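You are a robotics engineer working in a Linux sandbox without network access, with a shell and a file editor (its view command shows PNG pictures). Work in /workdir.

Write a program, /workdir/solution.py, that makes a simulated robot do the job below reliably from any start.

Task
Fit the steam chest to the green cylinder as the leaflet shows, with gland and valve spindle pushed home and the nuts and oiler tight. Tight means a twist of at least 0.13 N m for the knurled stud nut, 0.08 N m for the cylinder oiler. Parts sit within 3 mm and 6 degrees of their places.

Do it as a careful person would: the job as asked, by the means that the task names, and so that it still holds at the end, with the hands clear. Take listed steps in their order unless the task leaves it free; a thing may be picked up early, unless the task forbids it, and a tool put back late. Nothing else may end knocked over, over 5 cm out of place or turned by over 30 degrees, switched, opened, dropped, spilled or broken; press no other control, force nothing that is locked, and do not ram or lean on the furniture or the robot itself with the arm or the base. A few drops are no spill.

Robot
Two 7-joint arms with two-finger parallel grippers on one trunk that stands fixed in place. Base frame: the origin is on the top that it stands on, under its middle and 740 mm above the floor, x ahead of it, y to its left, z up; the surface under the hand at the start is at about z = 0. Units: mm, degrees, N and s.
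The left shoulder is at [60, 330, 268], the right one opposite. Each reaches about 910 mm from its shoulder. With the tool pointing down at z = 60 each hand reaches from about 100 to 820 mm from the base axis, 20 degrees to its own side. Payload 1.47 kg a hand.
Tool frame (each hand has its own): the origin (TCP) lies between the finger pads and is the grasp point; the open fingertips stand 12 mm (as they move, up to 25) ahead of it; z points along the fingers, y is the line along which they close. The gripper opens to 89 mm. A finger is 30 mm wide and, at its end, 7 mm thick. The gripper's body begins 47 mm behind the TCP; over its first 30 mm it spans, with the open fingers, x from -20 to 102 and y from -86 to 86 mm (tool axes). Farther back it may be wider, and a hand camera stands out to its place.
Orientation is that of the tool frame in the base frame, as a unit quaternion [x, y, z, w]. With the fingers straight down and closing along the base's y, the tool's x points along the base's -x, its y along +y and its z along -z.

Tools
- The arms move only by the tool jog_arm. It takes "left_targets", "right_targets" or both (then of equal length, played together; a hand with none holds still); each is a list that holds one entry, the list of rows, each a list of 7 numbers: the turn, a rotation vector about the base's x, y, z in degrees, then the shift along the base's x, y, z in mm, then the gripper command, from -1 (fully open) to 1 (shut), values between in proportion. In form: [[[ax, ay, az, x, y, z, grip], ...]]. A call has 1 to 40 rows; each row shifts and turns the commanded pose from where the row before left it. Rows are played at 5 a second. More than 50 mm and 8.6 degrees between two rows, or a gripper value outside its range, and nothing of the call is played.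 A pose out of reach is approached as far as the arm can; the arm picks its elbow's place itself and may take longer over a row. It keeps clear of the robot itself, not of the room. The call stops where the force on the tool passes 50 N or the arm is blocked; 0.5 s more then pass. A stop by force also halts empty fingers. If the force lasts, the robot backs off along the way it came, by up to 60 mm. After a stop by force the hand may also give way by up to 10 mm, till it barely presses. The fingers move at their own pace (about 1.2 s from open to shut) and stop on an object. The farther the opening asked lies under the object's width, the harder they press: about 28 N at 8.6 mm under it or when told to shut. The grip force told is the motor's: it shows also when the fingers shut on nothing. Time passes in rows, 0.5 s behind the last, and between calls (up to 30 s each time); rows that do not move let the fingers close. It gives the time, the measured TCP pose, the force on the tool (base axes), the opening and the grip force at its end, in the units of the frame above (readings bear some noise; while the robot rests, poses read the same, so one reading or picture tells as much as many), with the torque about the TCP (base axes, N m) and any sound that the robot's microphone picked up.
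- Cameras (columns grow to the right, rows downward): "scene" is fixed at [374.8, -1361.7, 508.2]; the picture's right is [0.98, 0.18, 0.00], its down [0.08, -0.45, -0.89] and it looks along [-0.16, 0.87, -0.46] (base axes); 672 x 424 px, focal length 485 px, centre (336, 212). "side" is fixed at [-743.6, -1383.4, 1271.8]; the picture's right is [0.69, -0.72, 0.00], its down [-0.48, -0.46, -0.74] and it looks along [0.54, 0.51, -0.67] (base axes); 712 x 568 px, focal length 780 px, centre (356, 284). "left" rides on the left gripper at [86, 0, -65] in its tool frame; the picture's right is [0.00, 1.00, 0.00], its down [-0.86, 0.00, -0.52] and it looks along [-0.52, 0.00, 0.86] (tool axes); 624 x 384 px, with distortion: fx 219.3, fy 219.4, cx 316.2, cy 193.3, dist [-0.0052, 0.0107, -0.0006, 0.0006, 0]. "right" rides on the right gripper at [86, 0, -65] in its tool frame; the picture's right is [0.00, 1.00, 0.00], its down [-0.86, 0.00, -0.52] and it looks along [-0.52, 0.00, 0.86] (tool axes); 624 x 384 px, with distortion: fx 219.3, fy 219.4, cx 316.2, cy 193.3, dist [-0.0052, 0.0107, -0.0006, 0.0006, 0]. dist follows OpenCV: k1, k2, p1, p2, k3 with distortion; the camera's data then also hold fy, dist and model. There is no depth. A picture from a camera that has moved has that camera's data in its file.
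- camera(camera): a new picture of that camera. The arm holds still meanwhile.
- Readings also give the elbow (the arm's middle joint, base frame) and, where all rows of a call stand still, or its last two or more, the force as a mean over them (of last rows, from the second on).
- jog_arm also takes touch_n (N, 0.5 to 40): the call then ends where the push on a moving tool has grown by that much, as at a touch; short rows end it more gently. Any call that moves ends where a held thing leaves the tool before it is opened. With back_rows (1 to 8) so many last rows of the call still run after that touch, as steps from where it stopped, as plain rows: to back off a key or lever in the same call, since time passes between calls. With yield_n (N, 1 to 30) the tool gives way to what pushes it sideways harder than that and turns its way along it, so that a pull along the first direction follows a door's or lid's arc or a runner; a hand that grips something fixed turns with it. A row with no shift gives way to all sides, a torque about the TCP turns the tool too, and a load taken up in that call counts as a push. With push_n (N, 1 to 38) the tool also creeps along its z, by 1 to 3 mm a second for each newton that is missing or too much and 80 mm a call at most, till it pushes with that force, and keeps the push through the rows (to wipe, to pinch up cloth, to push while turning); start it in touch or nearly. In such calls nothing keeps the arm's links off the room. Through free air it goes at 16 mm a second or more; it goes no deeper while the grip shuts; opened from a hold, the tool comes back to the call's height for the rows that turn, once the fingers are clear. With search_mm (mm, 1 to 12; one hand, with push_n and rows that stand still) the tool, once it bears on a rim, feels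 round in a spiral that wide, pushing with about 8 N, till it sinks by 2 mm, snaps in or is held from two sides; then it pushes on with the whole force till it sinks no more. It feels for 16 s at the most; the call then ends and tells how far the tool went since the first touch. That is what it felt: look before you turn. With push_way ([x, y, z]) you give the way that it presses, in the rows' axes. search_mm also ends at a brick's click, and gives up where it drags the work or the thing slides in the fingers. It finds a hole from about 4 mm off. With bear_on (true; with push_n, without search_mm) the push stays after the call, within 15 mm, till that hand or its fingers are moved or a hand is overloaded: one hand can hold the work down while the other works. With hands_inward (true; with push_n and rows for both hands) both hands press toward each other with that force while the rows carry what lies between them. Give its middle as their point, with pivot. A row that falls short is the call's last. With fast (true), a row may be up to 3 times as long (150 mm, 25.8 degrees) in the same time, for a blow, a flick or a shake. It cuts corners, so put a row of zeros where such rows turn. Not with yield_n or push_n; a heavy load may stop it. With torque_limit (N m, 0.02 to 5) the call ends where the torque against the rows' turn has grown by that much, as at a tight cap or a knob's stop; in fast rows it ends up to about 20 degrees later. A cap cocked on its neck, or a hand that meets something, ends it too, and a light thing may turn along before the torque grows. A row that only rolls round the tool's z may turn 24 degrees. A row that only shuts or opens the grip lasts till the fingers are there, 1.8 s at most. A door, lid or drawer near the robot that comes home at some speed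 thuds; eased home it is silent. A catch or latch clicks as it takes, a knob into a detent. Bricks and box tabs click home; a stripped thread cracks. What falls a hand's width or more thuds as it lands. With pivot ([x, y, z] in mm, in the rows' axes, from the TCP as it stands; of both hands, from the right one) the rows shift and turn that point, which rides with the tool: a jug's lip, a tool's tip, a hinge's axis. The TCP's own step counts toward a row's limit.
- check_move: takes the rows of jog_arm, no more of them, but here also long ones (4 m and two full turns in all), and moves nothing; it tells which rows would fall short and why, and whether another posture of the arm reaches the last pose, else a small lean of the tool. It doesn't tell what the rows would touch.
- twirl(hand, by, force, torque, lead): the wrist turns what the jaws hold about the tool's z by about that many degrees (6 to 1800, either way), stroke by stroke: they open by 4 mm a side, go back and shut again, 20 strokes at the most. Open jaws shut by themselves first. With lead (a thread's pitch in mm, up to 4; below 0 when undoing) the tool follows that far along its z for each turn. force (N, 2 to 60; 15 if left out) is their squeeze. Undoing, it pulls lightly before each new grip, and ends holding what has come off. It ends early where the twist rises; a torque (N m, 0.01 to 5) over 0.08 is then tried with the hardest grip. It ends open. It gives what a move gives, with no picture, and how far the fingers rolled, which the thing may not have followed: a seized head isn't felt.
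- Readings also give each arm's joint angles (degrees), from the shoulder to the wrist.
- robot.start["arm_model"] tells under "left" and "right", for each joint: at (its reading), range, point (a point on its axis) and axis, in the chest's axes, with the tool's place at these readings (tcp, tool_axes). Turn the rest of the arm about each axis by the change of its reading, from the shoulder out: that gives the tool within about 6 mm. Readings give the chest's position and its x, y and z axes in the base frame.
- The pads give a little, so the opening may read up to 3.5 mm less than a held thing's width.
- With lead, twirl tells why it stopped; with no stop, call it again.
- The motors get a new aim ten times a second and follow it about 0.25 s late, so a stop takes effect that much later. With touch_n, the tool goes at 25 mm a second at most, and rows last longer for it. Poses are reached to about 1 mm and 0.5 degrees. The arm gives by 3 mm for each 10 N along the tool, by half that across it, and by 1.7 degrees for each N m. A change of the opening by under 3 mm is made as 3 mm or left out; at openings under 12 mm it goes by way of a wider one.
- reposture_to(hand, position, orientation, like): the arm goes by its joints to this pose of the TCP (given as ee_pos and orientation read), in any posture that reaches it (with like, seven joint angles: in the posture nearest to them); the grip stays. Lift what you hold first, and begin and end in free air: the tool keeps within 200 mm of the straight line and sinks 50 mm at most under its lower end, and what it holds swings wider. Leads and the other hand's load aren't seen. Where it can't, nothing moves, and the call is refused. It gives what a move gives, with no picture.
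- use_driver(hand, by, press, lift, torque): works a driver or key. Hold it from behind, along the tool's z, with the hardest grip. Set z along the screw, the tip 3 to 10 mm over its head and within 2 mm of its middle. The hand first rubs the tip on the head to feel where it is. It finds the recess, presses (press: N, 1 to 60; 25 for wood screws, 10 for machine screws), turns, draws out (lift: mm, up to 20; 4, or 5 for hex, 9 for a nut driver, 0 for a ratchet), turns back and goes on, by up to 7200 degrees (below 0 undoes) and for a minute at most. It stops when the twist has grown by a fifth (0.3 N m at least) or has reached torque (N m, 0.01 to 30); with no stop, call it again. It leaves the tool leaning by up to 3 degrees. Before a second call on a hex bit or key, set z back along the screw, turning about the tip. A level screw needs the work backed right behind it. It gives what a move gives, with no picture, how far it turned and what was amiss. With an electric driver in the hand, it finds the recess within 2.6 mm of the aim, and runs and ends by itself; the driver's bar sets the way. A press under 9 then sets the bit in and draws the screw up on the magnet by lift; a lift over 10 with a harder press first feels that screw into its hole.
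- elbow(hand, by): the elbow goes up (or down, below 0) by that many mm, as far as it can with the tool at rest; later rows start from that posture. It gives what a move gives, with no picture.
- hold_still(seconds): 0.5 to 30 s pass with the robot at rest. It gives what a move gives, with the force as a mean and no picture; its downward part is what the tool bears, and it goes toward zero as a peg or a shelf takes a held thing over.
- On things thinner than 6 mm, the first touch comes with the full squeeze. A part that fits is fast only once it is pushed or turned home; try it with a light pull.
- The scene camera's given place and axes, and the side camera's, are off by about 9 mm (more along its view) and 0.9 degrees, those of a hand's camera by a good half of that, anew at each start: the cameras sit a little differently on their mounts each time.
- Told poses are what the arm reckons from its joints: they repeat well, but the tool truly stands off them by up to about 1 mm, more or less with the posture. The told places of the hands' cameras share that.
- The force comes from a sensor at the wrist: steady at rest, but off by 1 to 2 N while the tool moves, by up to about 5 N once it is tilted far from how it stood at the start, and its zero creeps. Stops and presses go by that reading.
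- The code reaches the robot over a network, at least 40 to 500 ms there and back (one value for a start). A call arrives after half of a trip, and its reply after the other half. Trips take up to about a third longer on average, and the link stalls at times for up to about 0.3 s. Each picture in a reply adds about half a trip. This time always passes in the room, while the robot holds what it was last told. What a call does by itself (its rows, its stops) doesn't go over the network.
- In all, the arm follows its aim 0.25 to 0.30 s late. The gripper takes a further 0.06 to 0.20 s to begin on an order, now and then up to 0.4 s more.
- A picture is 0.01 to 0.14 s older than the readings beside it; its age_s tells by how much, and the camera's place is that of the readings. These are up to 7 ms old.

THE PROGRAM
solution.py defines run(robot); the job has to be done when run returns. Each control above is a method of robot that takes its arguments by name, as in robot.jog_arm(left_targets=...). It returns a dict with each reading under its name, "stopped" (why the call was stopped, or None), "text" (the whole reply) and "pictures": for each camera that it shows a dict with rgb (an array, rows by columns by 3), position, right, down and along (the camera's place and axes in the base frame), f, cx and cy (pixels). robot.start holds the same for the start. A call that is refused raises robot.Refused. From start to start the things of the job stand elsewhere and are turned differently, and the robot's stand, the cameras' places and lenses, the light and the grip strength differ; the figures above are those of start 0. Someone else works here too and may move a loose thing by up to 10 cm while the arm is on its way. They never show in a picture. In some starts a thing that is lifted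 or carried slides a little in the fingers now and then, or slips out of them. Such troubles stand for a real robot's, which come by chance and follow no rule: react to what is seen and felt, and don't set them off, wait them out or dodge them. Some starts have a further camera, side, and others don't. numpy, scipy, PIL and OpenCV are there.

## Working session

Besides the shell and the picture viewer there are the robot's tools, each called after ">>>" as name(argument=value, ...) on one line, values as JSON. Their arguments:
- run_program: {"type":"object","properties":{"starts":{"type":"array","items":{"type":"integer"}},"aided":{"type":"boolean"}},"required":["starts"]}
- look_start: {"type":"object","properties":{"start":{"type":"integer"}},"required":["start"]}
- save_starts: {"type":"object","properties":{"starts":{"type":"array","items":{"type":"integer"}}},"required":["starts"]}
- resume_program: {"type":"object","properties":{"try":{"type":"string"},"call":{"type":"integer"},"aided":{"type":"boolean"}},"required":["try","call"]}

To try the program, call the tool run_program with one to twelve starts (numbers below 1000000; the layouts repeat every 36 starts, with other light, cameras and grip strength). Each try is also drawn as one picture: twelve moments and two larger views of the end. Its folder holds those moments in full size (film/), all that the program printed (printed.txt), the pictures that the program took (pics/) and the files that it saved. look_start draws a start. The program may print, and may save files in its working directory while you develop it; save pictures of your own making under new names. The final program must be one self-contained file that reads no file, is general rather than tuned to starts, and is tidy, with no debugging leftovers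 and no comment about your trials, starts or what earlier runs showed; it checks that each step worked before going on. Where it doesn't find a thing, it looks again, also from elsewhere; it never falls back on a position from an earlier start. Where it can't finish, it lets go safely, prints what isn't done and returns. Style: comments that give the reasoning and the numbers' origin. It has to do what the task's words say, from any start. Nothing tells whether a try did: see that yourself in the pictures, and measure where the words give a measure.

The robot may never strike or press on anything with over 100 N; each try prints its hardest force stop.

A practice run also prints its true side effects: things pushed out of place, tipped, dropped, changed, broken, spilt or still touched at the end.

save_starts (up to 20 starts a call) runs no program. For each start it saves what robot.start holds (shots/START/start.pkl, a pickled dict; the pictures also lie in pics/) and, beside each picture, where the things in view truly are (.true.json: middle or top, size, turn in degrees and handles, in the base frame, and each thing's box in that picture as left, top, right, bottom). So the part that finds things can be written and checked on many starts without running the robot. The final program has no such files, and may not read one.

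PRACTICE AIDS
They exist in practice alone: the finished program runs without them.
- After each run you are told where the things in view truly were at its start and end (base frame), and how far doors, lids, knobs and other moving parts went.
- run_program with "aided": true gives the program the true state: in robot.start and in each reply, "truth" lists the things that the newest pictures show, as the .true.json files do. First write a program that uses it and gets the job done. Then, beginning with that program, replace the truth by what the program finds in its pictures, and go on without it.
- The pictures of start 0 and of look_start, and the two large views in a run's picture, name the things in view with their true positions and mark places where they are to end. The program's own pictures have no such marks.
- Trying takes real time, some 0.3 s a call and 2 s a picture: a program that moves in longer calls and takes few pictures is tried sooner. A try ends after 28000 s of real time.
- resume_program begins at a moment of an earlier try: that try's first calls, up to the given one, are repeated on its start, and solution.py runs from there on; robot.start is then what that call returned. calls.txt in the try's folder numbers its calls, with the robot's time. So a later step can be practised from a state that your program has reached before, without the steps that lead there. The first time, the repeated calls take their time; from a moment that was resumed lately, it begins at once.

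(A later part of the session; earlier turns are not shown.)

```bash
cd /workdir; cat src/f_job.py
```

```text
# ------------------------------------------------------------------------------------------
# Knowing where things are, and moving them about
# ------------------------------------------------------------------------------------------
class Bench:
    """The two arms, and what is known of the things before them."""

    def __init__(self, robot):
        self.left, self.right = self.arms = [Arm(robot, "left"), Arm(robot, "right")]
        self.cylinder = None
        self.fitted = []        # the parts on it, in the leaflet's order
        self.parts = []         # all others
        self.stands = []        # the gaskets' rack and the spindle's rest
        self.heights = None     # of the leaflet and the other kits
        self.ready = self.bore_known = False
        self.searches = 0

    def assembly(self):
        return [self.cylinder] * bool(self.cylinder) + self.fitted

    def loose(self, kind=None):
        """The parts that are known to lie somewhere."""
        return [part for part in self.parts if kind in (None, part.kind) and not part.lost
                and not any(part is arm.holding for arm in self.arms)]

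    def things(self, without=None):
        return [thing for thing in self.assembly() + self.loose() + self.stands
                if thing is not without]

    def ground(self, without=None):
        return Ground(self.things(without), self.heights)

    def park(self, arm):
        """Out to the arm's own side, clear of the other arm wherever that may work."""
        side = np.sign(arm.shoulder[1])
        if not arm.parked:
            arm.opening = FULL_OPENING
            self.go(arm, tool_pose((160, 690 * side, 300), 180 + 60 * side))
            arm.parked = True

    def use(self, arm):
        self.park(self.left if arm is self.right else self.right)

    def go(self, arm, goal, then=()):
        if not any(arm.travel(goal, self.ground(), then, berth) for berth in (0, 50, 110)):
            raise Setback(f"the {arm.side} arm finds no way")

    def clear_of_ground(self, arm, tool, room=10):
        """A tool pose, raised if need be until the hand and its load have that much room."""
        sink = self.ground().room(apply(tool, arm.body()), room)
        return moved(tool, max(0, room - sink) * Z)

    # ---- taking stock --------------------------------------------------------------------
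    def survey(self, x=330, z=250):
        """Pictures of the whole mat from above, every 230 mm. The kit lies within about half
        a metre of the cylinder, which stands before the robot."""
        views, middle = [], self.cylinder and self.cylinder.pose[1, 3]
        for arm, side in ((self.left, 1), (self.right, -1)):
            for y in side * np.array([115, 345, 575, 805]):
                far = abs(y) > 400 and side > 0 if middle is None else abs(y - middle) > 600
                self.use(arm)
                arm.opening = FULL_OPENING
                if not far and arm.travel(tool_pose((x, y, z), 180 + 90 * side, -20), self.ground()):
                    views.append(arm.look())
                    for cylinder in find(views[-1], ["cylinder"]) if middle is None else ():
                        middle = cylinder.pose[1, 3] if cylinder.score > 1.3 else None
        return views

    def take_stock(self, views, as_laid_out):
        """The loose parts are those that the views show best, as many as the kit has left.
        Earlier ones that they don't show make up the number."""
        found, assembly = [], self.assembly()
        for view in views:
            for part in find(view, list(HOLDS), assembly, as_laid_out):
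                part.score += 0.4 * share_in_sight(view, part, assembly) \
                    - norm(part.centre - view.camera[:3, 3]) / 1500
                if abs(part.centre[1] - self.cylinder.pose[1, 3]) < 620:
                    found.append(part)
        found, earlier = best_apart(found), [] if as_laid_out else self.parts
        earlier = [part for part in earlier if not any(
            other.kind == part.kind and overlap(part, other) for other in found)]
        self.parts, self.bore_known = [], False
        for part in found + sorted(earlier, key=lambda p: not (p.lost or perched(p))):
            if sum(other.kind == part.kind for other in self.fitted + self.parts) < COUNTS[part.kind]:
                self.parts.append(part)
        self.stands = [] if as_laid_out else self.stands
        for part in self.parts:
            if on_stand(part) and (as_laid_out or not any(overlap(s, part) for s in self.stands)):
                part.stand = Thing(STANDS[part.kind], part.pose)
                self.stands.append(part.stand)
        heights = map_the_rest(views, self.things())
        self.heights = heights if as_laid_out else np.minimum(self.heights, heights)

    def set_up(self):
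        """Find the cylinder and the parts, and calibrate both cameras on them."""
        views = []
        for x in (330, 220, 420):
            views += self.survey(x)
            if self.cylinder is None:
                found = best_apart([thing for view in views for thing in find(view, ["cylinder"])])
                if not found:
                    continue
                self.cylinder = found[0]
                self.cylinder.pose = found[0].pose @ pose(yaw=180 * (rod_end(views, found[0]) < 0))
                self.take_stock(views, True)
            for arm in (self.right, self.left):
                views += [] if arm.calibrated else self.calibrate(arm)
            self.find_rod(views)
            self.take_stock(views, True)
            if len(self.parts) == sum(COUNTS.values()) - 1:
                break
        if self.cylinder is None:
            raise Setback("the cylinder is nowhere to be seen")
        self.ready = True

    def calibrate(self, arm):
        """Calibrate on the cylinder or, if that is far from this arm, on one of the plates.
        Returns the views taken."""
        def awkwardness(thing):
            return abs(norm((thing.pose[:3, 3] - arm.shoulder)[:2]) - 400) \
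                - 150 * (thing is self.cylinder)

        self.use(arm)
        plates = [part for part in self.loose() if part.kind in ("gasket", "chest", "cover")]
        for anchor in sorted([self.cylinder] + plates, key=awkwardness):
            views, away = [], heading(anchor.pose[:3, 3] - arm.shoulder)
            for yaw, aside in ((90, -40), (90, 40), (180, 0), (270, 0)):
                z = 160 if anchor is self.cylinder else anchor.centre[2] + 100
                tool = tool_pose((*anchor.pose[:2, 3], z), away + yaw) @ pose((-10, aside, 0))
                if arm.travel(self.clear_of_ground(arm, tool), self.ground()):
                    views.append(arm.look())
            before, copy = arm.mount_error, anchor.at(anchor.pose)
            if len(views) >= 3 and calibrate(views, copy) > 0.55:
                anchor.pose, arm.calibrated = copy.pose, True
                return views
            arm.mount_error = before
        raise Setback(f"the {arm.side} camera could not be calibrated")

    def find_rod(self, views):
        """The chest's bore has to face the way of the piston rod, which is the cylinder's +x."""
        cylinder = self.cylinder
        more = self.views_of(cylinder.centre, heading(cylinder.pose[:, 0]) + np.arange(0, 360, 60))
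        while not (end := rod_end(views, cylinder)):
            view = next(more, None)
            if view is None:
                raise Setback("the piston rod is not to be seen")
            views.append(view)
        cylinder.pose = cylinder.pose @ pose(yaw=90 - 90 * end)

    # ---- looking closely -----------------------------------------------------------------
    def measure_assembly(self, view, search=True):
        """Fit the cylinder, and the parts on it within their play. It stands loose, so it is
        searched for farther off if it is not where it was. Without a search it is only adjusted
        by as much as the arm's errors change over a short way."""
        cylinder, riders, held = self.cylinder, self.fitted, view.arm.holding
        others, before = self.things() + [held] * bool(held), [t.pose for t in self.assembly()]
        if len(view.visible_edges(cylinder, others, riders)[0]) < 50:
            return
        spreads = {cylinder: np.array([1.5, 1.5, 0.7, 0.1, 0.1, 0.7]) * (1 if search else 0.4),
                   **{part: [0.3, 0.3, 0.1, 0.1, 0.1, 0.3] for part in riders}}
        near, far, enough = (4, 0.5, 1.5, 0.75), (110, 2, 21, 3), 0.4
        for scans in ([near], [far, near]) if search else [[]]:
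            for reach, spacing, *turns in scans:
                level = pose((*cylinder.pose[:2, 3], 0), heading(cylinder.pose[:, 0]))
                carry(cylinder, riders, level)
                view.scan(cylinder, lattice((X, reach, spacing), (Y, reach, spacing)),
                          lattice((Z, *turns)), others, riders)
            fit_edges([view], spreads, others)
            support = view.support(cylinder, others, riders)
            note("assembly", ps(cylinder.pose), round(support, 2), len(view.visible_edges(cylinder, others, riders)[0]))
            if support > enough:
                return
            enough = max(0.45, support + 0.2)
            for thing, at in zip(self.assembly(), before):
                thing.pose = at

    def now_lies(self, part, at):
        """Note a part's pose. As long as it lies as it was laid out, that shows its stand's."""
        if norm(np.r_[difference(part.pose, at)]) > 15:
            part.stand, part.failed_grips = None, []
        part.pose, part.lost = at, False
        if part.stand:
            part.stand.pose = at

    def notice(self, view, wanted):
        """Follow up the loose parts around the wanted one: they may have been moved. Returns
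        whether the view shows the wanted one."""
        if perched(wanted):
            self.measure_assembly(view)
        known, seen, doubtful = self.assembly(), [], []
        unhidden = view.unhidden(known)
        for part in self.loose():
            if norm(part.centre - wanted.centre) < 150 and share_in_sight(view, part, known) > 0.5:
                copy = part.at(part.pose)
                sharpen(view, copy, known)
                edges = view.support(copy, known)
                copy.score = edges + likeness(view, copy, unhidden)
                if copy.score > 1.45 or edges > (0.5 if perched(part) else 0.85):
                    self.now_lies(part, copy.pose)
                    seen.append(part)
                elif copy.score > 1.05 and edges > 0.5:
                    doubtful.append(copy)
        missed = [part for part in self.loose() if part not in seen and not perched(part)
                  and norm(part.centre - wanted.centre) < 260]
        kinds = sorted({part.kind for part in missed})
        for found in best_apart(doubtful + find(view, kinds, known + seen)):
            same = [part for part in self.parts if part.kind == found.kind and part not in seen]
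            part = min(same, key=lambda p: norm(p.centre - found.centre), default=None)
            if part in missed and norm(part.centre - found.centre) < 150 and (
                    found.score > 1.3 or part is wanted and overlap(part, found)):
                self.now_lies(part, found.pose)
                self.bore_known &= part.kind != "chest"
                seen.append(part)
        for chest in seen:
            end = bore_end(view, chest, known + self.loose()) if chest.kind == "chest" else 0
            if end:
                chest.pose, self.bore_known = chest.pose @ pose(yaw=90 - 90 * end), True
        return wanted in seen

    def views_of(self, point, sides):
        """Pictures of a point, each from one of the sides (headings from it to the camera),
        taken by whichever arm gets there more easily."""
        options = []
        for arm, side, lean in itertools.product(self.arms, sides, (0, -20, 20)):
            # The camera is then 200 mm away, and looks down at 50 degrees.
            tool = tool_pose(point, side + 180, lean) @ pose((40, 0, -90))
            options.append((arm.strain(tool) + 0.5 * abs(lean) + 40 * arm.parked, len(options),
                            arm, side, tool))
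        done = []
        for strain, _, arm, side, tool in sorted(options):
            if strain < np.inf and side not in done:
                self.use(arm)
                arm.opening = FULL_OPENING
                if arm.travel(self.clear_of_ground(arm, tool), self.ground()):
                    done.append(side)
                    yield arm.look()

    def look_for(self, part):
        """Look from three sides at where a part was last known to be, and failing that over
        the whole mat. Each search takes other sides than the one before."""
        self.searches += 1
        sides, place = 35 * self.searches + np.array([0, 90, 180, 270]), part.centre
        if part.lost:
            # It may have come to lie on top of anything near, so the hand stays above that.
            place[2] = self.ground().height(place, 35) + 15
        for second_look in (False, True):
            views = []
            for view in itertools.islice(self.views_of(place, sides), 3):
                if not part.lost and self.notice(view, part):
                    return
                if not views and norm((place - self.cylinder.centre)[:2]) < 120:
                    self.measure_assembly(view)
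                views.append(view)
            part.lost, self.bore_known = True, self.bore_known and part.kind != "chest"
            found = make_out(views, part.kind, place, self.things()) if len(views) > 1 else None
            note("make_out", part.kind, found and (ps(found.pose), np.round(found.detail, 2), perched(found)))
            if found:
                self.now_lies(part, found.pose)
                if second_look or norm(found.centre - place) < 70:
                    return
            place, sides = found.centre if found else place * (1, 1, 0), sides + 45
            part.lost = True
        self.take_stock(self.survey((330, 220, 420)[self.searches % 3], 210), False)
        raise Setback(f"the {part.kind} is not where it was")

    def find_bore(self, chest):
        ends = heading(chest.pose[:, 0]) + np.array([0, 180, 35, 215, -35, 145])
        for view in self.views_of(chest.centre, ends):
            if not self.notice(view, chest):
                self.look_for(chest)
            if self.bore_known:
                return
        raise Setback("neither end of the chest could be seen")

    # ---- handling ------------------------------------------------------------------------
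    def pick_up(self, part, goals, screwed=False):
        """Close the fingers on a part so that it can be brought to one of the goals. Returns
        the plan, or None if no arm has such a grip."""
        out_of_reach, seen_by, seen_from = [], None, None
        for looks in itertools.count():
            if part.kind == "chest" and not self.bore_known:
< truncated lines 283-284 >
...(part), screwed):
                arm, tool = plan.arm, part.pose @ plan.grip
                if not any(other is arm and norm(difference(at, tool)[1]) < 8
                           for other, at in out_of_reach):
                    self.use(arm)
                    arm.opening = plan.opening
                    if arm.travel(above(tool), self.ground(), [tool, above(tool, 32)]):
                        break
                    out_of_reach.append((arm, tool))
            else:
                return None
            # The arm's errors change with its posture, so the last look is from about here. If
            # the part won't show from here, the looks from other sides have to do.
            if looks == 4 or arm is seen_by and norm(np.r_[difference(seen_from, arm.aim)]) < 35:
                self.grasp(plan, part)
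                return plan
            seen_from = arm.aim
            seen_by = arm if self.notice(arm.look(), part) else self.look_for(part)

    def grasp(self, plan, part):
        """Come down on a part, and close the fingers."""
        arm, tool, width = plan.arm, part.pose @ plan.grip, plan.hold.width
        note("grasp", part.kind, plan.hold[:2], "pinch" * (plan.hold is PINCH), tp(tool), plan.lift)
        part.failed_grips.append((arm, tool))       # until it has worked
        if plan.hold is PINCH:
            # The fingertips advance by 2 mm as they close, which presses them to the ground.
            arm.move(above(tool, 4), step=4, touch_n=6)
            arm.move(above(tool, -5), step=1, touch_n=2, touching=True)
            there = arm.tool[2, 3] < tool[2, 3] + 1
        else:
            arm.move(tool, step=4, touch_n=6)
            there = norm(difference(arm.tool, tool)[0]) < 2.5
        if there:
            # The fingers press hardest from 8.6 mm under the width on.
            arm.grip(width - 10 if width > 24 else 0)
        if not there or not -4.5 < arm.width - width < 2:
            part.lost = True
            raise Setback(f"the fingers did not get hold of the {part.kind}")
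        # The fingers centre it between them; along the pads, it is where the hand came to stop.
        off = apply(inv(arm.tool), tool[:3, 3]) * (1, 0, plan.hold is not PINCH)
        arm.holding, arm.in_hand, arm.held_width = part, moved(inv(plan.grip), off), arm.width
        arm.taken_from, part.stand = None if perched(part) else part.pose, None
        part.failed_grips.pop()

    @staticmethod
    def lift(arm):
        arm.shift(6 * Z, step=3, touching=True)
        arm.move(above(arm.aim, 26), step=8)

    def measure_load(self, view):
        """Where the held part really is. It can slide between the pads and swing about the
        closing direction, but little else. Returns whether it could be made out."""
        arm, part = view.arm, view.arm.holding
        (x, y, z), axes = view.tool[:3, :3].T, arm.in_hand[:3, :3]
        pads = apply(inv(arm.in_hand), tip_reach(arm.width) * Z)
        motions = np.array([np.r_[size * way, ORIGIN] for size, way in zip((1.5, 0.4, 0.8), axes)]
                           + [np.r_[np.radians(size) * np.cross(pads, way), size * way]
                              for size, way in zip((0.3, 0.8, 0.4), axes)]).T
        for shifts, turns, spread, enough in (
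                (lattice((x, 3, 0.3), (y, 1.2, 0.3)), [ORIGIN], motions, 0.5),
                (lattice((x, 12, 0.7), (z, 10, 1)), lattice((y, 24, 3)), 2 * motions, 0.4)):
            part.pose = view.tool @ arm.in_hand
            if match(view, part, shifts, turns, spread, self.assembly()) > enough:
                measured = inv(view.tool) @ part.pose
                shift, degrees = difference(arm.in_hand, measured)
                if part.kind == "gland":        # it goes into its bore at any roll
                    arm.in_hand = measured @ pose(roll=-degrees @ measured[:3, 0])
                elif part.kind != "valve" or norm(shift) > 2.5 or norm(degrees) > 3:
                    # The valve's distance shows poorly: unless it has slid, the grip tells more.
                    arm.in_hand = measured
                return True
        return False

    @staticmethod
    def let_go(arm):
        """Open by 5 mm a side, and lift the hand off."""
        arm.holding = arm.way_out = None
        arm.grip(arm.width + 12)
        arm.move(above(arm.aim, 10), step=4, touching=True)
        arm.move(above(arm.aim, 35), step=15, touching=True)

    def put_down(self, arm, goal, berth=0):
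        """Set the held part down at a pose on the bench; False if the arm can't get there."""
        part, tool = arm.holding, goal @ inv(arm.in_hand)
        if not arm.travel(moved(tool, 30 * Z), self.ground(), [moved(tool, 10 * Z)], berth):
            return False
        seen = self.measure_load(arm.look())
        tool = goal @ inv(arm.in_hand)
        if not arm.move(moved(tool, 5 * Z), step=5, touch_n=6):
            arm.move(moved(tool, -2 * Z), step=1, touch_n=2, touching=True)
        self.now_lies(part, goal)
        part.lost = not seen or arm.tool[2, 3] > tool[2, 3] + 3
        self.let_go(arm)
        return True

    def clear_hands(self):
        """After a setback, bring both hands out into free air. What one of them still holds is
        put back, or else on a free spot, or at worst on whatever is under it."""
        for arm in self.arms:
            part, arm.aim = arm.holding, arm.tool
            if not part and not arm.parked and self.ground().room(apply(arm.aim, arm.body()), 10) < 30:
                self.let_go(arm)
            if part and arm.way_out is not None:
                self.withdraw(arm)
            if part:
                as_held = moved(part.pose, -part.centre * (1, 1, 0)
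                                - apply(part.pose, part.shape.corners)[:, 2].min() * Z)
                goals = [pose(spot, yaw) @ as_held for yaw in (0, 90, -90, 180)
                         for spot in self.free_spots(part)]
                if not any(goal is not None and self.put_down(arm, goal)
                           for goal in [arm.taken_from] + goals):
                    arm.shift((20 - arm.aim[2, 3]) * Z, step=4, touch_n=4, touching=True)
                    self.let_go(arm)
                    part.lost = True
                part.lost |= perched(part)

    @staticmethod
    def withdraw(arm):
        """Take a part back along the way to its seat."""
        arm.move(arm.way_out, step=3, touch_n=10, touching=True)
        arm.way_out = None

    def crowding(self, part, spots):
        """For each spot, a cost for what would be in the hand's way if the part lay there."""
        ground, ways = self.ground(part), Shape.spokes(Z, 16)
        under, beside, around = (
            np.max([ground.height(spots + r * way, 12) for r in radii for way in ways], 0)
            for radii in (np.arange(0, part.shape.radius + 6, 12), part.shape.radius + np.array([15, 35]),
                          range(60, 141, 20)))
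        robot = np.minimum(column_gap(spots), norm(spots, axis=1) + 60)
        return 2000 * (under > 1) + 15 * beside + 2 * around + 3 * np.maximum(0, 290 - robot)

    def free_spots(self, part):
        """Three places with room for a part, near it and in easy reach of the arm that works
        at the cylinder."""
        spots = patch(range(200, 441, 20), self.cylinder.pose[1, 3] + np.arange(-300, 301, 20))
        cost, chosen = self.crowding(part, spots) + 0.5 * norm(spots - part.centre, axis=1), []
        for spot in spots[np.argsort(cost)]:
            if len(chosen) < 3 and all(norm(spot - other) > 90 for other in chosen):
                chosen.append(spot)
        return chosen

    def rearrange(self, part):
        """Set a part down in the open, the right way up. If one move can't do that, tip it part
        of the way, or turn it so that the hand can come at it from the side of its top. Returns
        whether there is a grip for that."""
        places, ground = [], self.ground(part)
        for (number, spot), (resting, _), yaw in itertools.product(
                enumerate(self.free_spots(part)), RESTING[part.kind], range(0, 360, 45)):
            at = pose(spot, yaw) @ resting
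            shift, degrees = difference(part.pose, at)
            if not on_stand(part.at(at)) and (norm(shift) > 60 or norm(degrees) > 40):
                tilt = angle_between(at[:3, 2], Z)
                onward = tool_pose(spot + 30 * Z, heading(at[:3, 2]), -50 * (tilt > 20))
                cost = 10 * number + min(100, body_cost(onward, 40, ground) + min(
                    arm.strain_at(apply(onward, -WRIST * Z)) for arm in self.arms))
                if tilt > 20:
                    cost += 100 + tilt + 30 * (angle_between(at[2, :3], part.pose[2, :3]) < 20)
                # Upside down, a nut can be tipped on to any of its sides.
                spins = range(0, 360, 30) if part.kind == "nut" and tilt > 20 else [0]
                places += [(at @ pose(yaw=spin), cost) for spin in spins]
        plan = self.pick_up(part, places)
        if plan is None:
            return False
        self.lift(plan.arm)
        if not any(self.put_down(plan.arm, plan.goal, berth) for berth in (0, 50)):
            raise Setback(f"the {plan.arm.side} arm finds no way")
        return True

    def push(self, part, pushes):
        """Push a part with the shut fingertips. Each of the pushes to choose from is a cost, the
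        place where the tips start, and a shift. Returns the shift that they made, or None if
        there is no room for any."""
        ground, around, options = self.ground(part), self.ground(), []
        for (cost, place, shift), yaw, lean in itertools.product(
                pushes, range(0, 360, 15), (0, 20, -20, 35, -35, -50)):
            # The more the tips lean, the nearer their lower corner is to what they push on.
            tool = tool_pose(place + (15 - 0.3 * abs(lean)) * np.sin(np.radians(abs(lean))) * Z,
                             yaw, lean) @ pose((-0.3 * lean, 0, -tip_reach(0)))
            fingers = apply(tool, finger_points(0))
            if around.room(fingers, 3) > 1:
                cost += 0.3 * abs(lean) + nearness(fingers)
                options += [(cost + arm.strain(tool) + arm.strain(moved(tool, shift))
                             + 12 * arm.parked, arm, tool, shift) for arm in self.arms]
        for cost, arm, tool, shift in sorted(options, key=lambda option: option[0]):
            if cost < np.inf and all(
                    ground.room(apply(at, finger_points(0)), 3) > 1 and body_cost(at, 0, ground) < np.inf
                    for at in (moved(tool, t * shift) for t in np.linspace(0, 1, 4))):
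                self.use(arm)
                arm.opening = 0
                if arm.travel(above(tool), around, [tool, moved(tool, shift)]):
                    note("shove", part.kind, tp(tool), shift)
                    if not arm.move(tool, step=4, touch_n=5):
                        arm.shift(shift, step=4, touch_n=7)     # too little to move the cylinder
                    made = (arm.tool - tool)[:3, 3] @ unit(shift)
                    arm.move(above(moved(arm.aim, -5 * unit(shift))), step=10, touching=True)
                    return max(made, 0) * unit(shift)
        return None

    def shove(self, part):
        """Slide a part that the fingers can't get round some 60 mm into the open, but not back
        to where it came from. Returns whether there is room for that."""
        ground, corners = self.ground(part), apply(part.pose, part.shape.corners)
        ways, pushes = Shape.spokes(Z, 12), []
        foot = np.r_[part.centre[:2], max(corners[:, 2].min(), 0)]
        for way, crowding in zip(ways, self.crowding(part, foot * (1, 1, 0) + 60 * ways)):
            path = np.vstack([corners + d * way for d in (20, 35, 50, 65)])
            if not part.stand and way @ part.shoved > -0.1 and nearness(path) < 80 \
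                    and ground.height(path).max() < foot[2] + 1:
                behind = foot + (((corners - foot) @ way).min() - 19) * way + 3 * Z
                pushes.append((0.2 * crowding, behind, 72 * way))
        made, part.shoved = self.push(part, pushes), ORIGIN
        if made is not None:
            part.shoved = unit(made)
            part.pose = moved(part.pose, max(norm(made) - 9, 0) * part.shoved)
        return made is not None

    def tip_over(self, cover):
        """No grip can right the cover if it rests on a long edge. If it stands on that, it is
        toppled on to its underside. If it leans on its nipple, one end is pressed down, and then
        it can be gripped across. Returns whether that was needed and done."""
        across, top = cover.pose[2, 1], cover.pose[:3, 2]
        if cover.kind != "cover" or abs(across) < 0.4 or top[2] > 0.3:
            return False
        if abs(across) > 0.9:
            pushes = [(0, cover.centre + 16 * Z + 32 * top, -62 * top)]
        else:
            pushes = [(0, apply(cover.pose, (38 * end, 0, 0)) + 25 * Z, -40 * Z) for end in (-1, 1)]
        cover.lost = self.push(cover, pushes) is not None
        return cover.lost

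    def neighbours(self, part):
        """The parts that lie within a finger's width of one, the nearest first."""
        gaps = {other: norm(other.centre - part.centre) - other.shape.radius - part.shape.radius
                for other in self.loose() if other is not part and not other.stand}
        return sorted((other for other in gaps if gaps[other] < 35), key=gaps.get)

    def choose(self, kind):
        """The part of this kind to take next. One that has fallen may lie in the way, so it
        goes first."""
        for x in (330, 220, 420):
            if not any(part.kind == kind for part in self.parts):
                self.take_stock(self.survey(x, 210), False)
        part = min((part for part in self.parts if part.kind == kind), default=None,
                   key=lambda p: (not p.lost, not perched(p), norm(p.centre - self.cylinder.centre)))
        if part is None:
            raise Setback(f"no {kind} is to be seen")
        if part.lost:
            self.look_for(part)
        return part

    def fetch(self, part, seats, screwed):
        """Close the fingers on a part, ready for one of the seats. Returns the plan and that seat."""
        for _ in range(6):
            if part.lost:
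                self.look_for(part)
            cylinder = self.cylinder.pose       # as it is known now; it may be measured anew
            plan = self.pick_up(part, [(cylinder @ seat, 0) for seat in seats], screwed)
            if plan:
                return plan, inv(cylinder) @ plan.goal
            if not (self.tip_over(part) or self.rearrange(part) or self.shove(part)
                    or any(map(self.rearrange, self.neighbours(part)))):
                break
        part.lost = True        # perhaps it does not lie as it seemed to
        raise Setback(f"there is no grip from which the {part.kind} can be fitted")
```

```bash
cd /workdir; cat src/g_steps.py
```

```text
# ------------------------------------------------------------------------------------------
# The assembly
# ------------------------------------------------------------------------------------------
def any_yaw(place, step):
    return [pose(place, yaw) for yaw in range(0, 360, step)]


def any_roll(place, step):
    return [pose(place, roll=roll) for roll in range(0, 360, step)]


# A step of the leaflet, in the cylinder's frame. The part goes to one of its seats along way,
# from lead mm before it, where it is still 4 to 6 mm clear. It counts as fitted within slack of
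# its seat. One that is screwed on goes the last mm on a thread, until it takes the twist.
Step = collections.namedtuple("Step", "name kind seats way lead slack thread pitch twist",
                              defaults=(0, 0, 0))
STEPS = [
    Step("the first gasket", "gasket", any_yaw(78 * Z, 180), -Z, 56, (2, 2, 1.5)),
    # The chest's window leaves the valve 1 mm on either side.
    Step("the slide valve", "valve", any_yaw(78 * Z, 180), -Z, 8, (1.9, 1.15, 1.5)),
    Step("the chest", "chest", [pose(80 * Z)], -Z, 54, (2, 2, 1.5)),
    Step("the gland", "gland", any_roll((48, 0, 93), 60), -X, 18, (2.5, 2.5, 2.5)),
    Step("the valve spindle", "spindle", any_roll((62, 0, 93), 20), -X, 110, (3, 2.5, 2.5)),
    Step("the second gasket", "gasket", any_yaw(106 * Z, 180), -Z, 28, (2, 2, 2)),
    Step("the cover", "cover", any_yaw(108 * Z, 180), -Z, 26, (2, 2, 2)),
    *(Step(f"nut {number}", "nut", any_yaw(stud + 116 * Z, 30), -Z, 18, (2.5, 2.5, 2), 5, 0.8, 0.13)
      for number, stud in enumerate(STUDS, 1)),
    Step("the oiler", "oiler", any_yaw(126 * Z, 30), -Z, 12, (2.5, 2.5, 2), 3.5, 1.0, 0.08),
]


class Job(Bench):
    TRIES = 10      # for each step

    # ---- where a part stands, compared with its seat -------------------------------------
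    def offset(self, part, step):
        """The seat nearest to a part, and the part's shift and angle from it. A part with many
        seats is round, and may stand turned any way about its axis."""
        at = inv(self.cylinder.pose) @ part.pose
        seat = min(step.seats, key=lambda seat: norm(difference(seat, at)[1]))
        shift, degrees = difference(seat, at)
        return seat, shift, norm(np.cross(degrees, step.way) if len(step.seats) > 2 else degrees)

    def seated(self, part, step, more_slack=0):
        _, shift, angle = self.offset(part, step)
        beyond = np.clip(shift @ step.way, 0, 2)        # it can't be: that is the camera's error
        return (np.abs(shift - beyond * step.way) - more_slack < step.slack).all() and angle < 4

    def on_its_way(self, part, step):
        """Whether a part is on its studs or in its bore, so that it can't be lifted away."""
        _, shift, angle = self.offset(part, step)
        return step.kind != "valve" and angle < 10 and norm(np.cross(shift, step.way)) < 4 \
            and -4 < -shift @ step.way < step.lead - 5

    def look_at_seat(self, arm, seat, grip, then=()):
        """A picture with the seat under the camera and any load out of the line of sight. The
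        hand is turned as it is for fitting, so that the arm's errors are much the same."""
        at = self.cylinder.pose @ seat
        tool = rigid((at @ grip)[:3, :3], at[:3, 3]) @ pose((-45, 0, -80))
        if arm.holding and arm.holding.kind == "gland":     # it could fall into the open chest
            out = self.cylinder.pose[:3, 0]
            tool = moved(tool, max(0, 75 - (tool - self.cylinder.pose)[:3, 3] @ out) * out)
        self.go(arm, self.clear_of_ground(arm, tool), then)
        return arm.look()

    def measure_at_seat(self, view, part, step):
        """Find a part at its seat or on the way there; returns whether it shows. Only the valve
        has no guide, and can be far off sideways."""
        seat, others = self.offset(part, step)[0], self.things()
        x, y, z = self.cylinder.pose[:3, :3].T
        way, reach = self.cylinder.pose[:3, :3] @ step.way, min(step.lead - 5, 30) / 2
        part.pose = self.cylinder.pose @ seat
        if step.kind == "valve":
            edges = match(view, part, lattice((x, 18, 0.5), (y, 5, 0.5)), lattice((z, 6, 2)),
                          [1, 1, 0.3, 0.3, 0.3, 1.5], others)
        else:
            edges = match(view, part, lattice((way, reach, 0.5), (y, 0.5, 0.5)) - reach * way,
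                          [ORIGIN], [0.7, 0.7, 0.7, 1, 1, 1], others)
        hiding = [view.arm.holding] * bool(view.arm.holding) \
            + self.fitted[2:] * (step.kind == "spindle")
        colours = likeness(view, part, view.unhidden(hiding))
        note("seated", part.kind, *self.offset(part, step)[1:], round(edges, 2), round(colours, 2))
        return edges > 0.45 and edges + colours > 0.9

    def views_of_assembly(self, point, sides=(0, 45, -45, 90, -90)):
        return self.views_of(point, heading(self.cylinder.pose[:, 0]) + np.array(sides))

    def in_place(self, part, step, first_views=(), more_slack=0):
        """Whether a part is seen in its place, before two looks have shown it out of place or
        four not at all. How far the gland and the spindle are in shows best from the side."""
        views = self.views_of_assembly(part.centre) if step.way[2] else \
            self.views_of_assembly(self.cylinder.pose[:3] @ (65, 0, 93, 1), (90, -90, 60, -60))
        elsewhere, at = [], part.pose
        for view in itertools.islice(itertools.chain(first_views, views), 4):
            self.measure_assembly(view)
            if self.measure_at_seat(view, part, step):
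                if self.seated(part, step, more_slack):
                    part.lost = False
                    return True
                elsewhere.append(part.pose)
                if len(elsewhere) == 2:
                    break
        shut_in = step.kind == "spindle" and len(self.fitted) > 5
        part.pose, part.lost = (elsewhere[-1], False) if elsewhere else (at, not shut_in)
        return False

    # ---- bringing a part to its seat -----------------------------------------------------
    def tool_before(self, arm, step, seat, distance):
        """Where the tool is when its load is that far from its seat."""
        return self.cylinder.pose @ pose(-distance * step.way) @ seat @ inv(arm.in_hand)

    def distance_left(self, arm, step, seat):
        return float((seat - inv(self.cylinder.pose) @ arm.tool @ arm.in_hand)[:3, 3] @ step.way)

    def go_to_start(self, arm, step, seat):
        start = self.tool_before(arm, step, seat, step.lead)
        arm.move(moved(start, max(arm.aim[2, 3] - start[2, 3], 0) * Z), step=20)
        arm.way_out = start
        if not arm.move(start, step=5, touch_n=5):
            arm.true_up(start)

    def take_aim(self, arm, step, seat):
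        """Carry the load to the start of its way, measuring it and the assembly as it nears."""
        for _ in range(2):      # once more if the cylinder proves to have been moved
            before = self.cylinder.centre
            view = self.look_at_seat(arm, seat, inv(arm.in_hand), [
                self.tool_before(arm, step, seat, distance) for distance in (step.lead, 0)])
            self.measure_load(view)
            self.measure_assembly(view)
            if norm(self.cylinder.centre - before) < 8:
                break
        self.go_to_start(arm, step, seat)
        # A level way starts far from that view, and nothing guides the valve.
        if step.way[2] == 0 or step.kind == "valve":
            view = arm.look()
            self.measure_load(view)
            self.measure_assembly(view, search=False)
            self.go_to_start(arm, step, seat)

    def slide_in(self, arm, step, seat, stop):
        """Advance the load at 6 mm a second until it bears, or is stop mm from its seat. The
        play on the studs is 0.7 mm and the arm is no truer than that, so a part often catches;
        from there on it is steered by feel alone. Returns whether it got there."""
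        way, zero = self.cylinder.pose[:3, :3] @ step.way, arm.wrench
        left, catches = self.distance_left(arm, step, seat), 0
        for _ in range(12):
            before = left
            arm.shift((left - (stop or -2)) * way, step=1.2, touch_n=3, touching=True)
            arm.relax(zero, way)
            left = self.distance_left(arm, step, seat)
            note("slide", step.kind, round(left, 1), (arm.wrench - zero).ravel())
            catches = catches + 1 if left > before - 1 else 1
            # The distance is good to 2 mm or so; in doubt, a part is there if it goes no farther.
            # The spindle may also have slid along the pads, which the camera can hardly tell.
            arrived = left < stop + (1.8 if catches == 1 else 8 if step.kind == "spindle" else 3.5)
            if arrived or catches > 4:
                break
            # Before it has entered, a part may be farther off than its play.
            arm.wiggle(way, 1.4 + 0.4 * (catches - 1) * (left > step.lead - 8))
            arm.relax(zero, way)
        if arrived and step.kind == "valve":
            arm.true_up(self.tool_before(arm, step, seat, 0))
        if arrived and step.way[2] == 0:
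            # Push it home, with half of the force that would shift the cylinder. Then ease
            # off, or it would spring back when let go.
            arm.press([arm.aim] * 6, 6, way)
            arm.shift(0.3 * min((arm.force - zero[0]) @ way, 0) * way, touching=True)
            note("eased", round(self.distance_left(arm, step, seat), 1), (arm.wrench - zero).ravel())
        return arrived

    def insert(self, plan, step, seat):
        """Bring the held part to its seat, or to the start of its thread."""
        arm = plan.arm
        for _ in range(3):
            if arm.way_out is None:
                self.take_aim(arm, step, seat)
            if self.slide_in(arm, step, seat, step.thread or plan.lift):
                return
            if step.kind == "spindle" and self.distance_left(arm, step, seat) < 28:
                return          # it would drag the gland out with it; push_home does the rest
            self.withdraw(arm)
        raise Setback(f"the {step.kind} catches on its way in")

    def screw_down(self, plan, step, seat):
        """Turn the part between the fingers until it is tight."""
        arm, planned = plan.arm, inv(plan.grip)
        shift, degrees = difference(arm.in_hand, planned)
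        arm.holding = arm.way_out = None
        if norm(shift) > 2 or norm(degrees[:2]) > 2:
            # It has slid in the fingers, which have to turn about its axis.
            part_at, arm.in_hand = arm.tool @ arm.in_hand, planned
            arm.grip(plan.opening)
            arm.move(part_at @ plan.grip, step=2, angle=2, touch_n=6, touching=True)
        axis, took_twist = arm.tool[:3, 3], 0

        def twirl(degrees, over):
            # The strokes drift off the axis, and follow the pitch even if the part does not. The
            # fingers must not come to rub on the cover, which would pass for the twist.
            z = arm.tool[2, 3] + max(0, 0.5 - self.distance_left(arm, step, seat))
            upright = tool_pose((*axis[:2], z), attitude(arm.tool)[0])
            if norm(np.r_[difference(arm.tool, upright)]) > 1.2:
                arm.move(upright, touching=True)
            return arm.twirl(degrees, step.twist + over, step.pitch)

        for _ in range(9):
            if twirl(1200, 0.005) < np.inf:
                # The wrist's reading scatters by 0.02 N m, so one stroke goes well over the
                # twist, or as far as the pads grip. After that the part has to stand fast.
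                twirl(45, 0.06)
                took_twist += 1
                if twirl(45, 0.015) < 8 or took_twist == 4:
                    return
        raise Setback(f"the {step.kind} does not get tight")

    def bring(self, part, step):
        """Take a part, fit it and let go. Returns a view of it."""
        near = self.on_its_way(part, step) or self.seated(part, step, more_slack=5)
        plan, seat = self.fetch(part, [self.offset(part, step)[0]] if near else step.seats,
                                step.twist > 0)
        arm = plan.arm
        if not self.on_its_way(part, step):
            self.lift(arm)
            self.insert(plan, step, seat)
        elif self.distance_left(arm, step, seat) > (step.thread or plan.lift) + 1:
            arm.way_out = self.tool_before(arm, step, seat, step.lead)
            self.insert(plan, step, seat)
        if step.twist:
            self.screw_down(plan, step, seat)
        self.let_go(arm)
        part.pose, arm.opening = self.cylinder.pose @ seat, FULL_OPENING
        return self.look_at_seat(arm, seat, plan.grip)

    def push_home(self, part, step):
        """Push the gland or the spindle in with the edge of the shut fingers, whose tips reach
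        5 mm below its axis. Returns a view of it."""
        seat, out = step.seats[0], max(self.offset(part, step)[1][0], 0)
        end = part.shape.corners[:, 0].max()
        grips = [tool_pose((end + 15, 0, tip_reach(0) - 5), yaw) for yaw in (180, 0)]
        for arm, grip in sorted(itertools.product(self.arms, grips), key=lambda option: (
                option[0].strain(self.cylinder.pose @ seat @ option[1]) + 40 * option[0].parked)):
            self.use(arm)
            arm.opening, arm.in_hand = 0, inv(grip)
            start, home = (self.tool_before(arm, step, seat, d) for d in (out + 8, 0))
            if arm.travel(moved(start, 30 * Z), self.ground(), [start, home]):
                if not arm.move(start, step=4, touch_n=5):
                    self.slide_in(arm, step, seat, 0)
                arm.shift(4 * self.cylinder.pose[:3, 0], step=2, touching=True)
                arm.shift(30 * Z, step=10, touching=True)
                arm.opening = FULL_OPENING
                return self.look_at_seat(arm, seat, grip)
        raise Setback(f"neither arm can get at the {step.kind}")

    # ---- the job as a whole --------------------------------------------------------------
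    def unfit(self, part):
        self.fitted.remove(part)
        self.parts.append(part)
        part.step = None

    def take_off(self, part):
        """Take the last part off the assembly again, and set it down."""
        step = part.step
        self.unfit(part)
        arm = self.fetch(part, [self.offset(part, step)[0]], False)[0].arm
        arm.way_out = moved(arm.aim, -step.lead * self.cylinder.pose[:3, :3] @ step.way)
        self.clear_hands()

    def review(self):
        """Nothing holds the valve, or the gland without the spindle, so they may be knocked out
        of place. Then what has been fitted since is taken off again."""
        for part in self.fitted:
            last = part is self.fitted[-1]
            if (part.kind == "valve" or part.kind == "gland" and last) \
                    and not self.in_place(part, part.step, more_slack=0 if last else 0.8):
                while self.fitted[-1] is not part:
                    self.take_off(self.fitted[-1])
                self.unfit(part)
                raise Setback(f"the {part.kind} has been knocked out of place")

    def dig_out(self):
        """The gland is small enough to fall into the open chest, where the fingers can't follow.
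        Then the chest comes off again, and the valve too if need be."""
        while 0 < len(self.fitted) < 4 and any(part.kind == "gland" for part in self.parts):
            gland = self.choose("gland")
            x, y, z = apply(inv(self.cylinder.pose), gland.centre)
            if abs(x) > 40 or abs(y) > PLATE[1] or z < 70 or self.rearrange(gland):
                return
            if len(self.fitted) == 1:
                raise Setback("the gland lies between the studs, out of the fingers' reach")
            self.take_off(self.fitted[-1])
            gland.lost = True

    def fit(self, step, again):
        part, views = self.choose(step.kind), []
        # The chest may push the valve as it comes down, and later on the spindle holds it.
        if not perched(part) and (len(self.fitted) == 3 or again and 2 <= len(self.fitted) <= 4):
            self.review()
        elif again:
            for view in itertools.islice(self.views_of_assembly(self.cylinder.centre + 30 * Z), 1):
                self.measure_assembly(view)
        if step.way[2] == 0 and self.on_its_way(part, step):
            views = [self.push_home(part, step)]
        elif step.twist or not self.seated(part, step):
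            views = [self.bring(part, step)]
        if not self.in_place(part, step, views):
            raise Setback(f"the {step.kind} is not in its place")
        self.parts.remove(part)
        self.fitted.append(part)
        part.step = step
        if step is STEPS[-1]:
            # The gland and the spindle are only pushed in, and can work out while the nuts are
            # tightened. So the spindle, whose head bears on the gland, is pushed home once more.
            spindle = self.fitted[4]
            self.unfit(spindle)
            self.in_place(spindle, STEPS[4])

    def undone(self):
        return [step for step in STEPS if not any(part.step is step for part in self.fitted)]

    def work(self, errors):
        """Go through the steps. After a setback the hands are cleared, and the step is taken up
        again from what is seen then."""
        setbacks, trouble = collections.Counter(), False
        while self.undone() and max(setbacks.values(), default=0) < self.TRIES:
            step = self.undone()[0]
            note("=====", len(self.fitted) + 1, step.name)
            try:
                if trouble:
                    self.clear_hands()
                    self.dig_out()
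                if not self.ready:
                    self.set_up()
                self.fit(self.undone()[0], trouble)
                trouble = False
            except errors as error:
                print(f"Setback with {step.name}: {error}.")
                note("SETBACK", error)
                setbacks[step.name] += 1
                trouble = True


def run(robot):
    job, errors = Job(robot), (Setback, robot.Refused)
    job.work(errors)
    for tidy_up in (job.clear_hands, *(functools.partial(job.park, arm) for arm in job.arms)):
        try:
            tidy_up()
        except errors as error:
            print(f"While clearing the hands: {error}.")
    undone = ", ".join(step.name for step in job.undone())
    print(f"Not fitted: {undone}." if undone else "The steam chest is fitted.")
```

```bash
cd /workdir; cat src/e_plan.py; sed -n 276,290p src/f_job.py
```

```text
# ------------------------------------------------------------------------------------------
# Choosing a grip
# ------------------------------------------------------------------------------------------
def patch(xs=(0,), ys=(0,), zs=(0,)):
    return np.array(list(itertools.product(xs, ys, zs)), float)


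# A hold is a closing direction and a width, and the points where the pads may bear (all in the
# part's frame). The pad has to reach some way beyond such a point for it to count, and may stand
# up to slide mm off their middle. It has to bear along the least length. The less handy holds
# have a cost.
Hold = collections.namedtuple("Hold", "across width points reach slide cost least",
                              defaults=(24, 0, 5))

# A gasket that lies flat leaves no room below its edges, and level fingertips ride over them.
# Leaning fingers catch it with their lowest corners, which are set down beside its middle.
PINCH = Hold(Y, 58, patch(), 0, cost=60)
HOLDS = {
    "gasket": [Hold(Y, 58, patch(xs=range(-42, 43, 2)), 2.5), PINCH,
               *(Hold(Y, 14, patch(xs=range(-28, 29, 2), ys=[y]), 2.5, 8, 25) for y in (-22, 22))],
    "valve": [Hold(Y, 28, patch(xs=range(-14, 15, 2), zs=range(7, 22, 2)), 1),
              Hold(X, 30, patch(ys=range(-13, 14, 2), zs=range(7, 22, 2)), 1, cost=15)],
    # The chest weighs 6 N, and swings between the pads if they are 20 mm off its middle.
    "chest": [Hold(Y, 58, patch(range(-42, 43, 3), zs=range(9, 26, 3)), 1, 8),
              *(Hold(Y, 14, patch(range(-27, 28, 3), [y], range(9, 26, 3)), 1, 8, 25)
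                for y in (-22, 22)),
              *(Hold(Z, 26, patch(range(-30, 31, 3), y + np.arange(-6, 7, 3), [13]), 1, 8, 25)
                for y in (-22, 22))],
    "gland": [*(Hold(across, 23, patch(xs=range(1, 14)), 4) for across in Shape.spokes(X, 6)[:3]),
              *(Hold(across, 11.6, patch(xs=range(-10, 0)), 2, cost=40)
                for across in Shape.spokes(X, 12)[:6]),
              Hold(X, 25.4, patch([0.7], range(-3, 4), range(-3, 4)), 2, cost=25)],
    "spindle": [hold for across in Shape.spokes(X, 18)[:9] for hold in (
        Hold(across, 15, patch(xs=range(1, 24)), 4),
        Hold(across, 6, patch(xs=range(-66, -18, 2)), 3, cost=60))],
    "cover": [Hold(Y, 58, patch(xs=range(-42, 43, 2), zs=(3, 4.5, 6)), 1)],
    # Friction still holds a nut if the pads end just short of its middle, as beside a column.
    "nut": [Hold(across, 17.6, patch(zs=range(3, 12)), reach, cost=cost, least=3.5)
            for across in Shape.spokes(Z, 36)[:18] for reach, cost in ((1, 0), (-1.5, 70))],
    "oiler": [*(Hold(across, 25.6, patch(zs=range(17, 31)), 3) for across in Shape.spokes(Z, 24)[:12]),
              Hold(Z, 38, patch(range(-3, 4), range(-3, 4), [19]), 2, cost=25)],
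}
LEANS = (0, 10, -10, 20, -20, 25, 30, -30, 36, -43, -55)

# The grip is the tool's pose in the part's frame. The part has to be let go lift above its
# goal if the fingers would otherwise touch down first.
Plan = collections.namedtuple("Plan", "arm hold grip opening goal lift")


def above(tool, distance=55):
    """A pose to come down from, sliding along the pads. From 55 mm, the camera sees the part
    ahead of the fingers. Close to the robot itself, the hand comes the way that it points."""
    across, place = tool[:3, 1], tool[:3, 3]
    close = norm(place[:2]) < 120 or column_gap(place) < 140
    return moved(tool, distance * (-tool[:3, 2] if close else unit(Z - across[2] * across)))


@functools.lru_cache(maxsize=None)
def finger_points(*openings):
    """The leading edges of the fingers, at each of some openings."""
    rim = [(x, y, 0) for x in (-15, -7.5, 0, 7.5, 15) for y in (0, 7)]
    rim += [(x, 14, -8) for x in (-12, 0, 12)]
    rim += [(x, y, z) for x in (-15, 15) for y in (0, 7) for z in (-6, -12, -20, -30)]
    return np.array([(x, side * (opening / 2 + y), tip_reach(opening) + z)
                     for opening in openings for side in (-1, 1) for x, y, z in rim])


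def pad_places(hold, frame, centred):
    """Ways to shift the tool from a frame so that the pads bear well, and what each costs."""
    if hold is PINCH:
        return np.array([(15 * np.sign(frame[2, 0]), 0, -tip_reach(hold.width))]), np.zeros(1)
    points, slide = apply(inv(frame), hold.points)[:, ::2], 0 if centred else hold.slide
    slides, depths = (a.ravel() for a in np.meshgrid(np.arange(-slide, slide + 1, 2.0),
                                                    np.arange(-8, 18, 1.0)))
    bears = (np.abs(points[:, 0] - slides[:, None]) <= 15 - hold.reach / 2) \
        & (points[:, 1] <= depths[:, None] - hold.reach + 0.01)
    share = bears / np.maximum(bears.sum(1, keepdims=True), 1)
    middle = share @ points
    # What keeps a part from swinging between the pads is the length along which they bear.
    length = np.sqrt(12 * np.maximum((share @ points ** 2 - middle ** 2).sum(1), 1e-6))
    # The farther they reach past it, the more surely they have it.
    spare = depths - points[:, 1].min()
    cost = (150 / length + 12 * (1 - bears.sum(1) / max(bears.sum(1).max(), 1)) + 0.1 * depths
            + 0.3 * np.abs(middle[:, 0] - slides) + 0.5 * np.abs(middle[:, 0])
            + np.maximum(0, 14 - spare))
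    good = length > hold.least
    return np.c_[slides, 0 * slides, depths - tip_reach(hold.width)][good], cost[good]


def ways_to_take(thing, hold, frame, ground, screwed):
    """Where the pads can go so that the hand is clear of what is around a part: rows of a cost,
    an opening and a shift from the frame."""
    shifts, grip_cost = pad_places(hold, frame, screwed)
    start, rows = thing.pose @ frame, [np.zeros((0, 5))]
    for gap, extra in [(4, 0)] if hold is PINCH else [(7, 0), (4, 10)]:
        widths = hold.width + gap * np.arange(3)
        fingers = apply(start, finger_points(*widths) + shifts[:, None])
        cost = grip_cost + extra + nearness(fingers)
        clear = (ground.room(fingers, 0.5 * gap) >= (-0.8 if hold is PINCH else 1.5)) & (cost < np.inf)
        # The rest of the hand only needs a rough check: one for every 6 mm along the pads.
        for band in np.unique(shifts[clear, 0] // 6):
            these = clear & (shifts[:, 0] // 6 == band)
            body = body_cost(start @ pose(shifts[these][cost[these].argmin()]), widths[2], ground)
            if body < np.inf:
                rows.append(np.c_[cost + body, np.full(len(cost), widths[2]), shifts][these])
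    return np.vstack(rows)


def body_cost(tool, opening, ground):
    """Infinite unless the hand behind the fingertips is clear, also as it comes down."""
    skin = hand_shape(round(opening)).skin
    if ground.room(apply(tool, skin[skin[:, 2] < -25]), 5) < 5:
        return np.inf
    return max(nearness(apply(at, skin[skin[:, 2] > -200])) for at in (tool, above(tool)))


def complete_plan(arm, thing, hold, frame, goal, ways, ground):
    """Of the ways to take a part, the best one that is also clear at the goal, with its cost."""
    order = np.argsort(ways[:, 0])
    ways = ways[np.r_[order[:120], order[120::7]]]
    points = finger_points(hold.width, hold.width + 8) + ways[:, None, 2:]
    lift = np.maximum((-0.8 if hold is PINCH else 1.5)
                      - ground.room(apply(goal @ frame, points), 2.5), 0)
    if thing.kind == "gasket":
        # It is gripped past its underside, so it has to fall the last bit along the studs.
        limit, cost = 12, 25 * ((lift > 0) & (goal[2, 3] + lift > SHOULDER - 1.5))
    elif thing.kind == "nut":
        # It is too small to be tipped over and set down before a corner of the fingers lands.
        limit, cost = 14 * (goal[2, 3] < 50), 3 * lift
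    else:
        limit, cost = 4 * (goal[2, 3] < 50), 20 * lift
    cost = np.where(lift > limit + 0.01, np.inf, ways[:, 0] + cost)
    best = cost.argmin()
    grip, opening = frame @ pose(ways[best, 2:]), ways[best, 1]
    if cost[best] == np.inf or body_cost(goal @ grip, opening, ground) == np.inf:
        return np.inf, None
    return cost[best], Plan(arm, hold, grip, opening, goal, lift[best])


def plans(arms, thing, goals, ground, screwed=False):
    """Ways to take a part and bring it to one of the goals, each a pose with a cost, without
    letting go in between; the best first. One to be screwed on is gripped along its axis."""
    queue, goal_poses = [], np.array([goal for goal, _ in goals])
    for hold, side, lean in itertools.product(HOLDS[thing.kind], (-1, 1), LEANS):
        across = side * thing.pose[:3, :3] @ hold.across
        roll = 90 - angle_between(across, Z)
        start = pose(apply(thing.pose, hold.points.mean(0)), heading(across) - 90, roll=roll) \
            @ tool_pose(ORIGIN, 0, lean)
        frame = inv(thing.pose) @ start
        if abs(roll) > 45 or screwed and frame[2, 2] > -0.999 \
                or hold is PINCH and not 14 < angle_between(frame[:3, 2], -Z) < 33:
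            continue
        # Checking for room takes time, so it is put off until a plan's turn has come.
        ways = functools.cache(functools.partial(ways_to_take, thing, hold, frame, ground, screwed))
        # Leaning back from the spindle's head, the camera can see its tip.
        blind = thing.kind == "spindle" and (frame[0, 2] > -0.3 or frame[0, 0] < 0)
        ends = goal_poses @ frame
        upright = np.flatnonzero((np.abs(ends[:, 2, 1]) < 0.1) & (ends[:, 2, 2] < -0.5))
        for arm in arms:
            effort = 12 if arm.parked else min(10, 0.2 * norm(difference(arm.aim, start)[1]))
            effort += arm.strain(start) + 0.3 * abs(lean) + 0.5 * abs(roll) + 35 * blind + hold.cost
            effort += 150 * sum(other is arm and norm(difference(at, start)[1]) < 8
                                for other, at in thing.failed_grips)
            for i in upright if effort < np.inf else ():
                (goal, extra), end = goals[i], ends[i]
                cost = effort + extra + arm.strain(end) + 0.3 * angle_between(end[:3, 2], -Z)
                queue.append((cost, len(queue), None, (arm, thing, hold, frame, goal), ways))
    heapq.heapify(queue)
    while queue and queue[0][0] < np.inf:
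        cost, number, plan, draft, ways = heapq.heappop(queue)
        if plan:
            yield plan
        elif len(ways()):
            extra, plan = complete_plan(*draft, ways(), ground)
            heapq.heappush(queue, (cost + extra, number, plan, None, None))
    # ---- handling ------------------------------------------------------------------------
    def pick_up(self, part, goals, screwed=False):
        """Close the fingers on a part so that it can be brought to one of the goals. Returns
        the plan, or None if no arm has such a grip."""
        out_of_reach, seen_by, seen_from = [], None, None
        for looks in itertools.count():
            if part.kind == "chest" and not self.bore_known:
                self.find_bore(part)
            for plan in plans(self.arms, part, goals, self.ground(part), screwed):
                arm, tool = plan.arm, part.pose @ plan.grip
                if not any(other is arm and norm(difference(at, tool)[1]) < 8
                           for other, at in out_of_reach):
                    self.use(arm)
                    arm.opening = plan.opening
                    if arm.travel(above(tool), self.ground(), [tool, above(tool, 32)]):
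```

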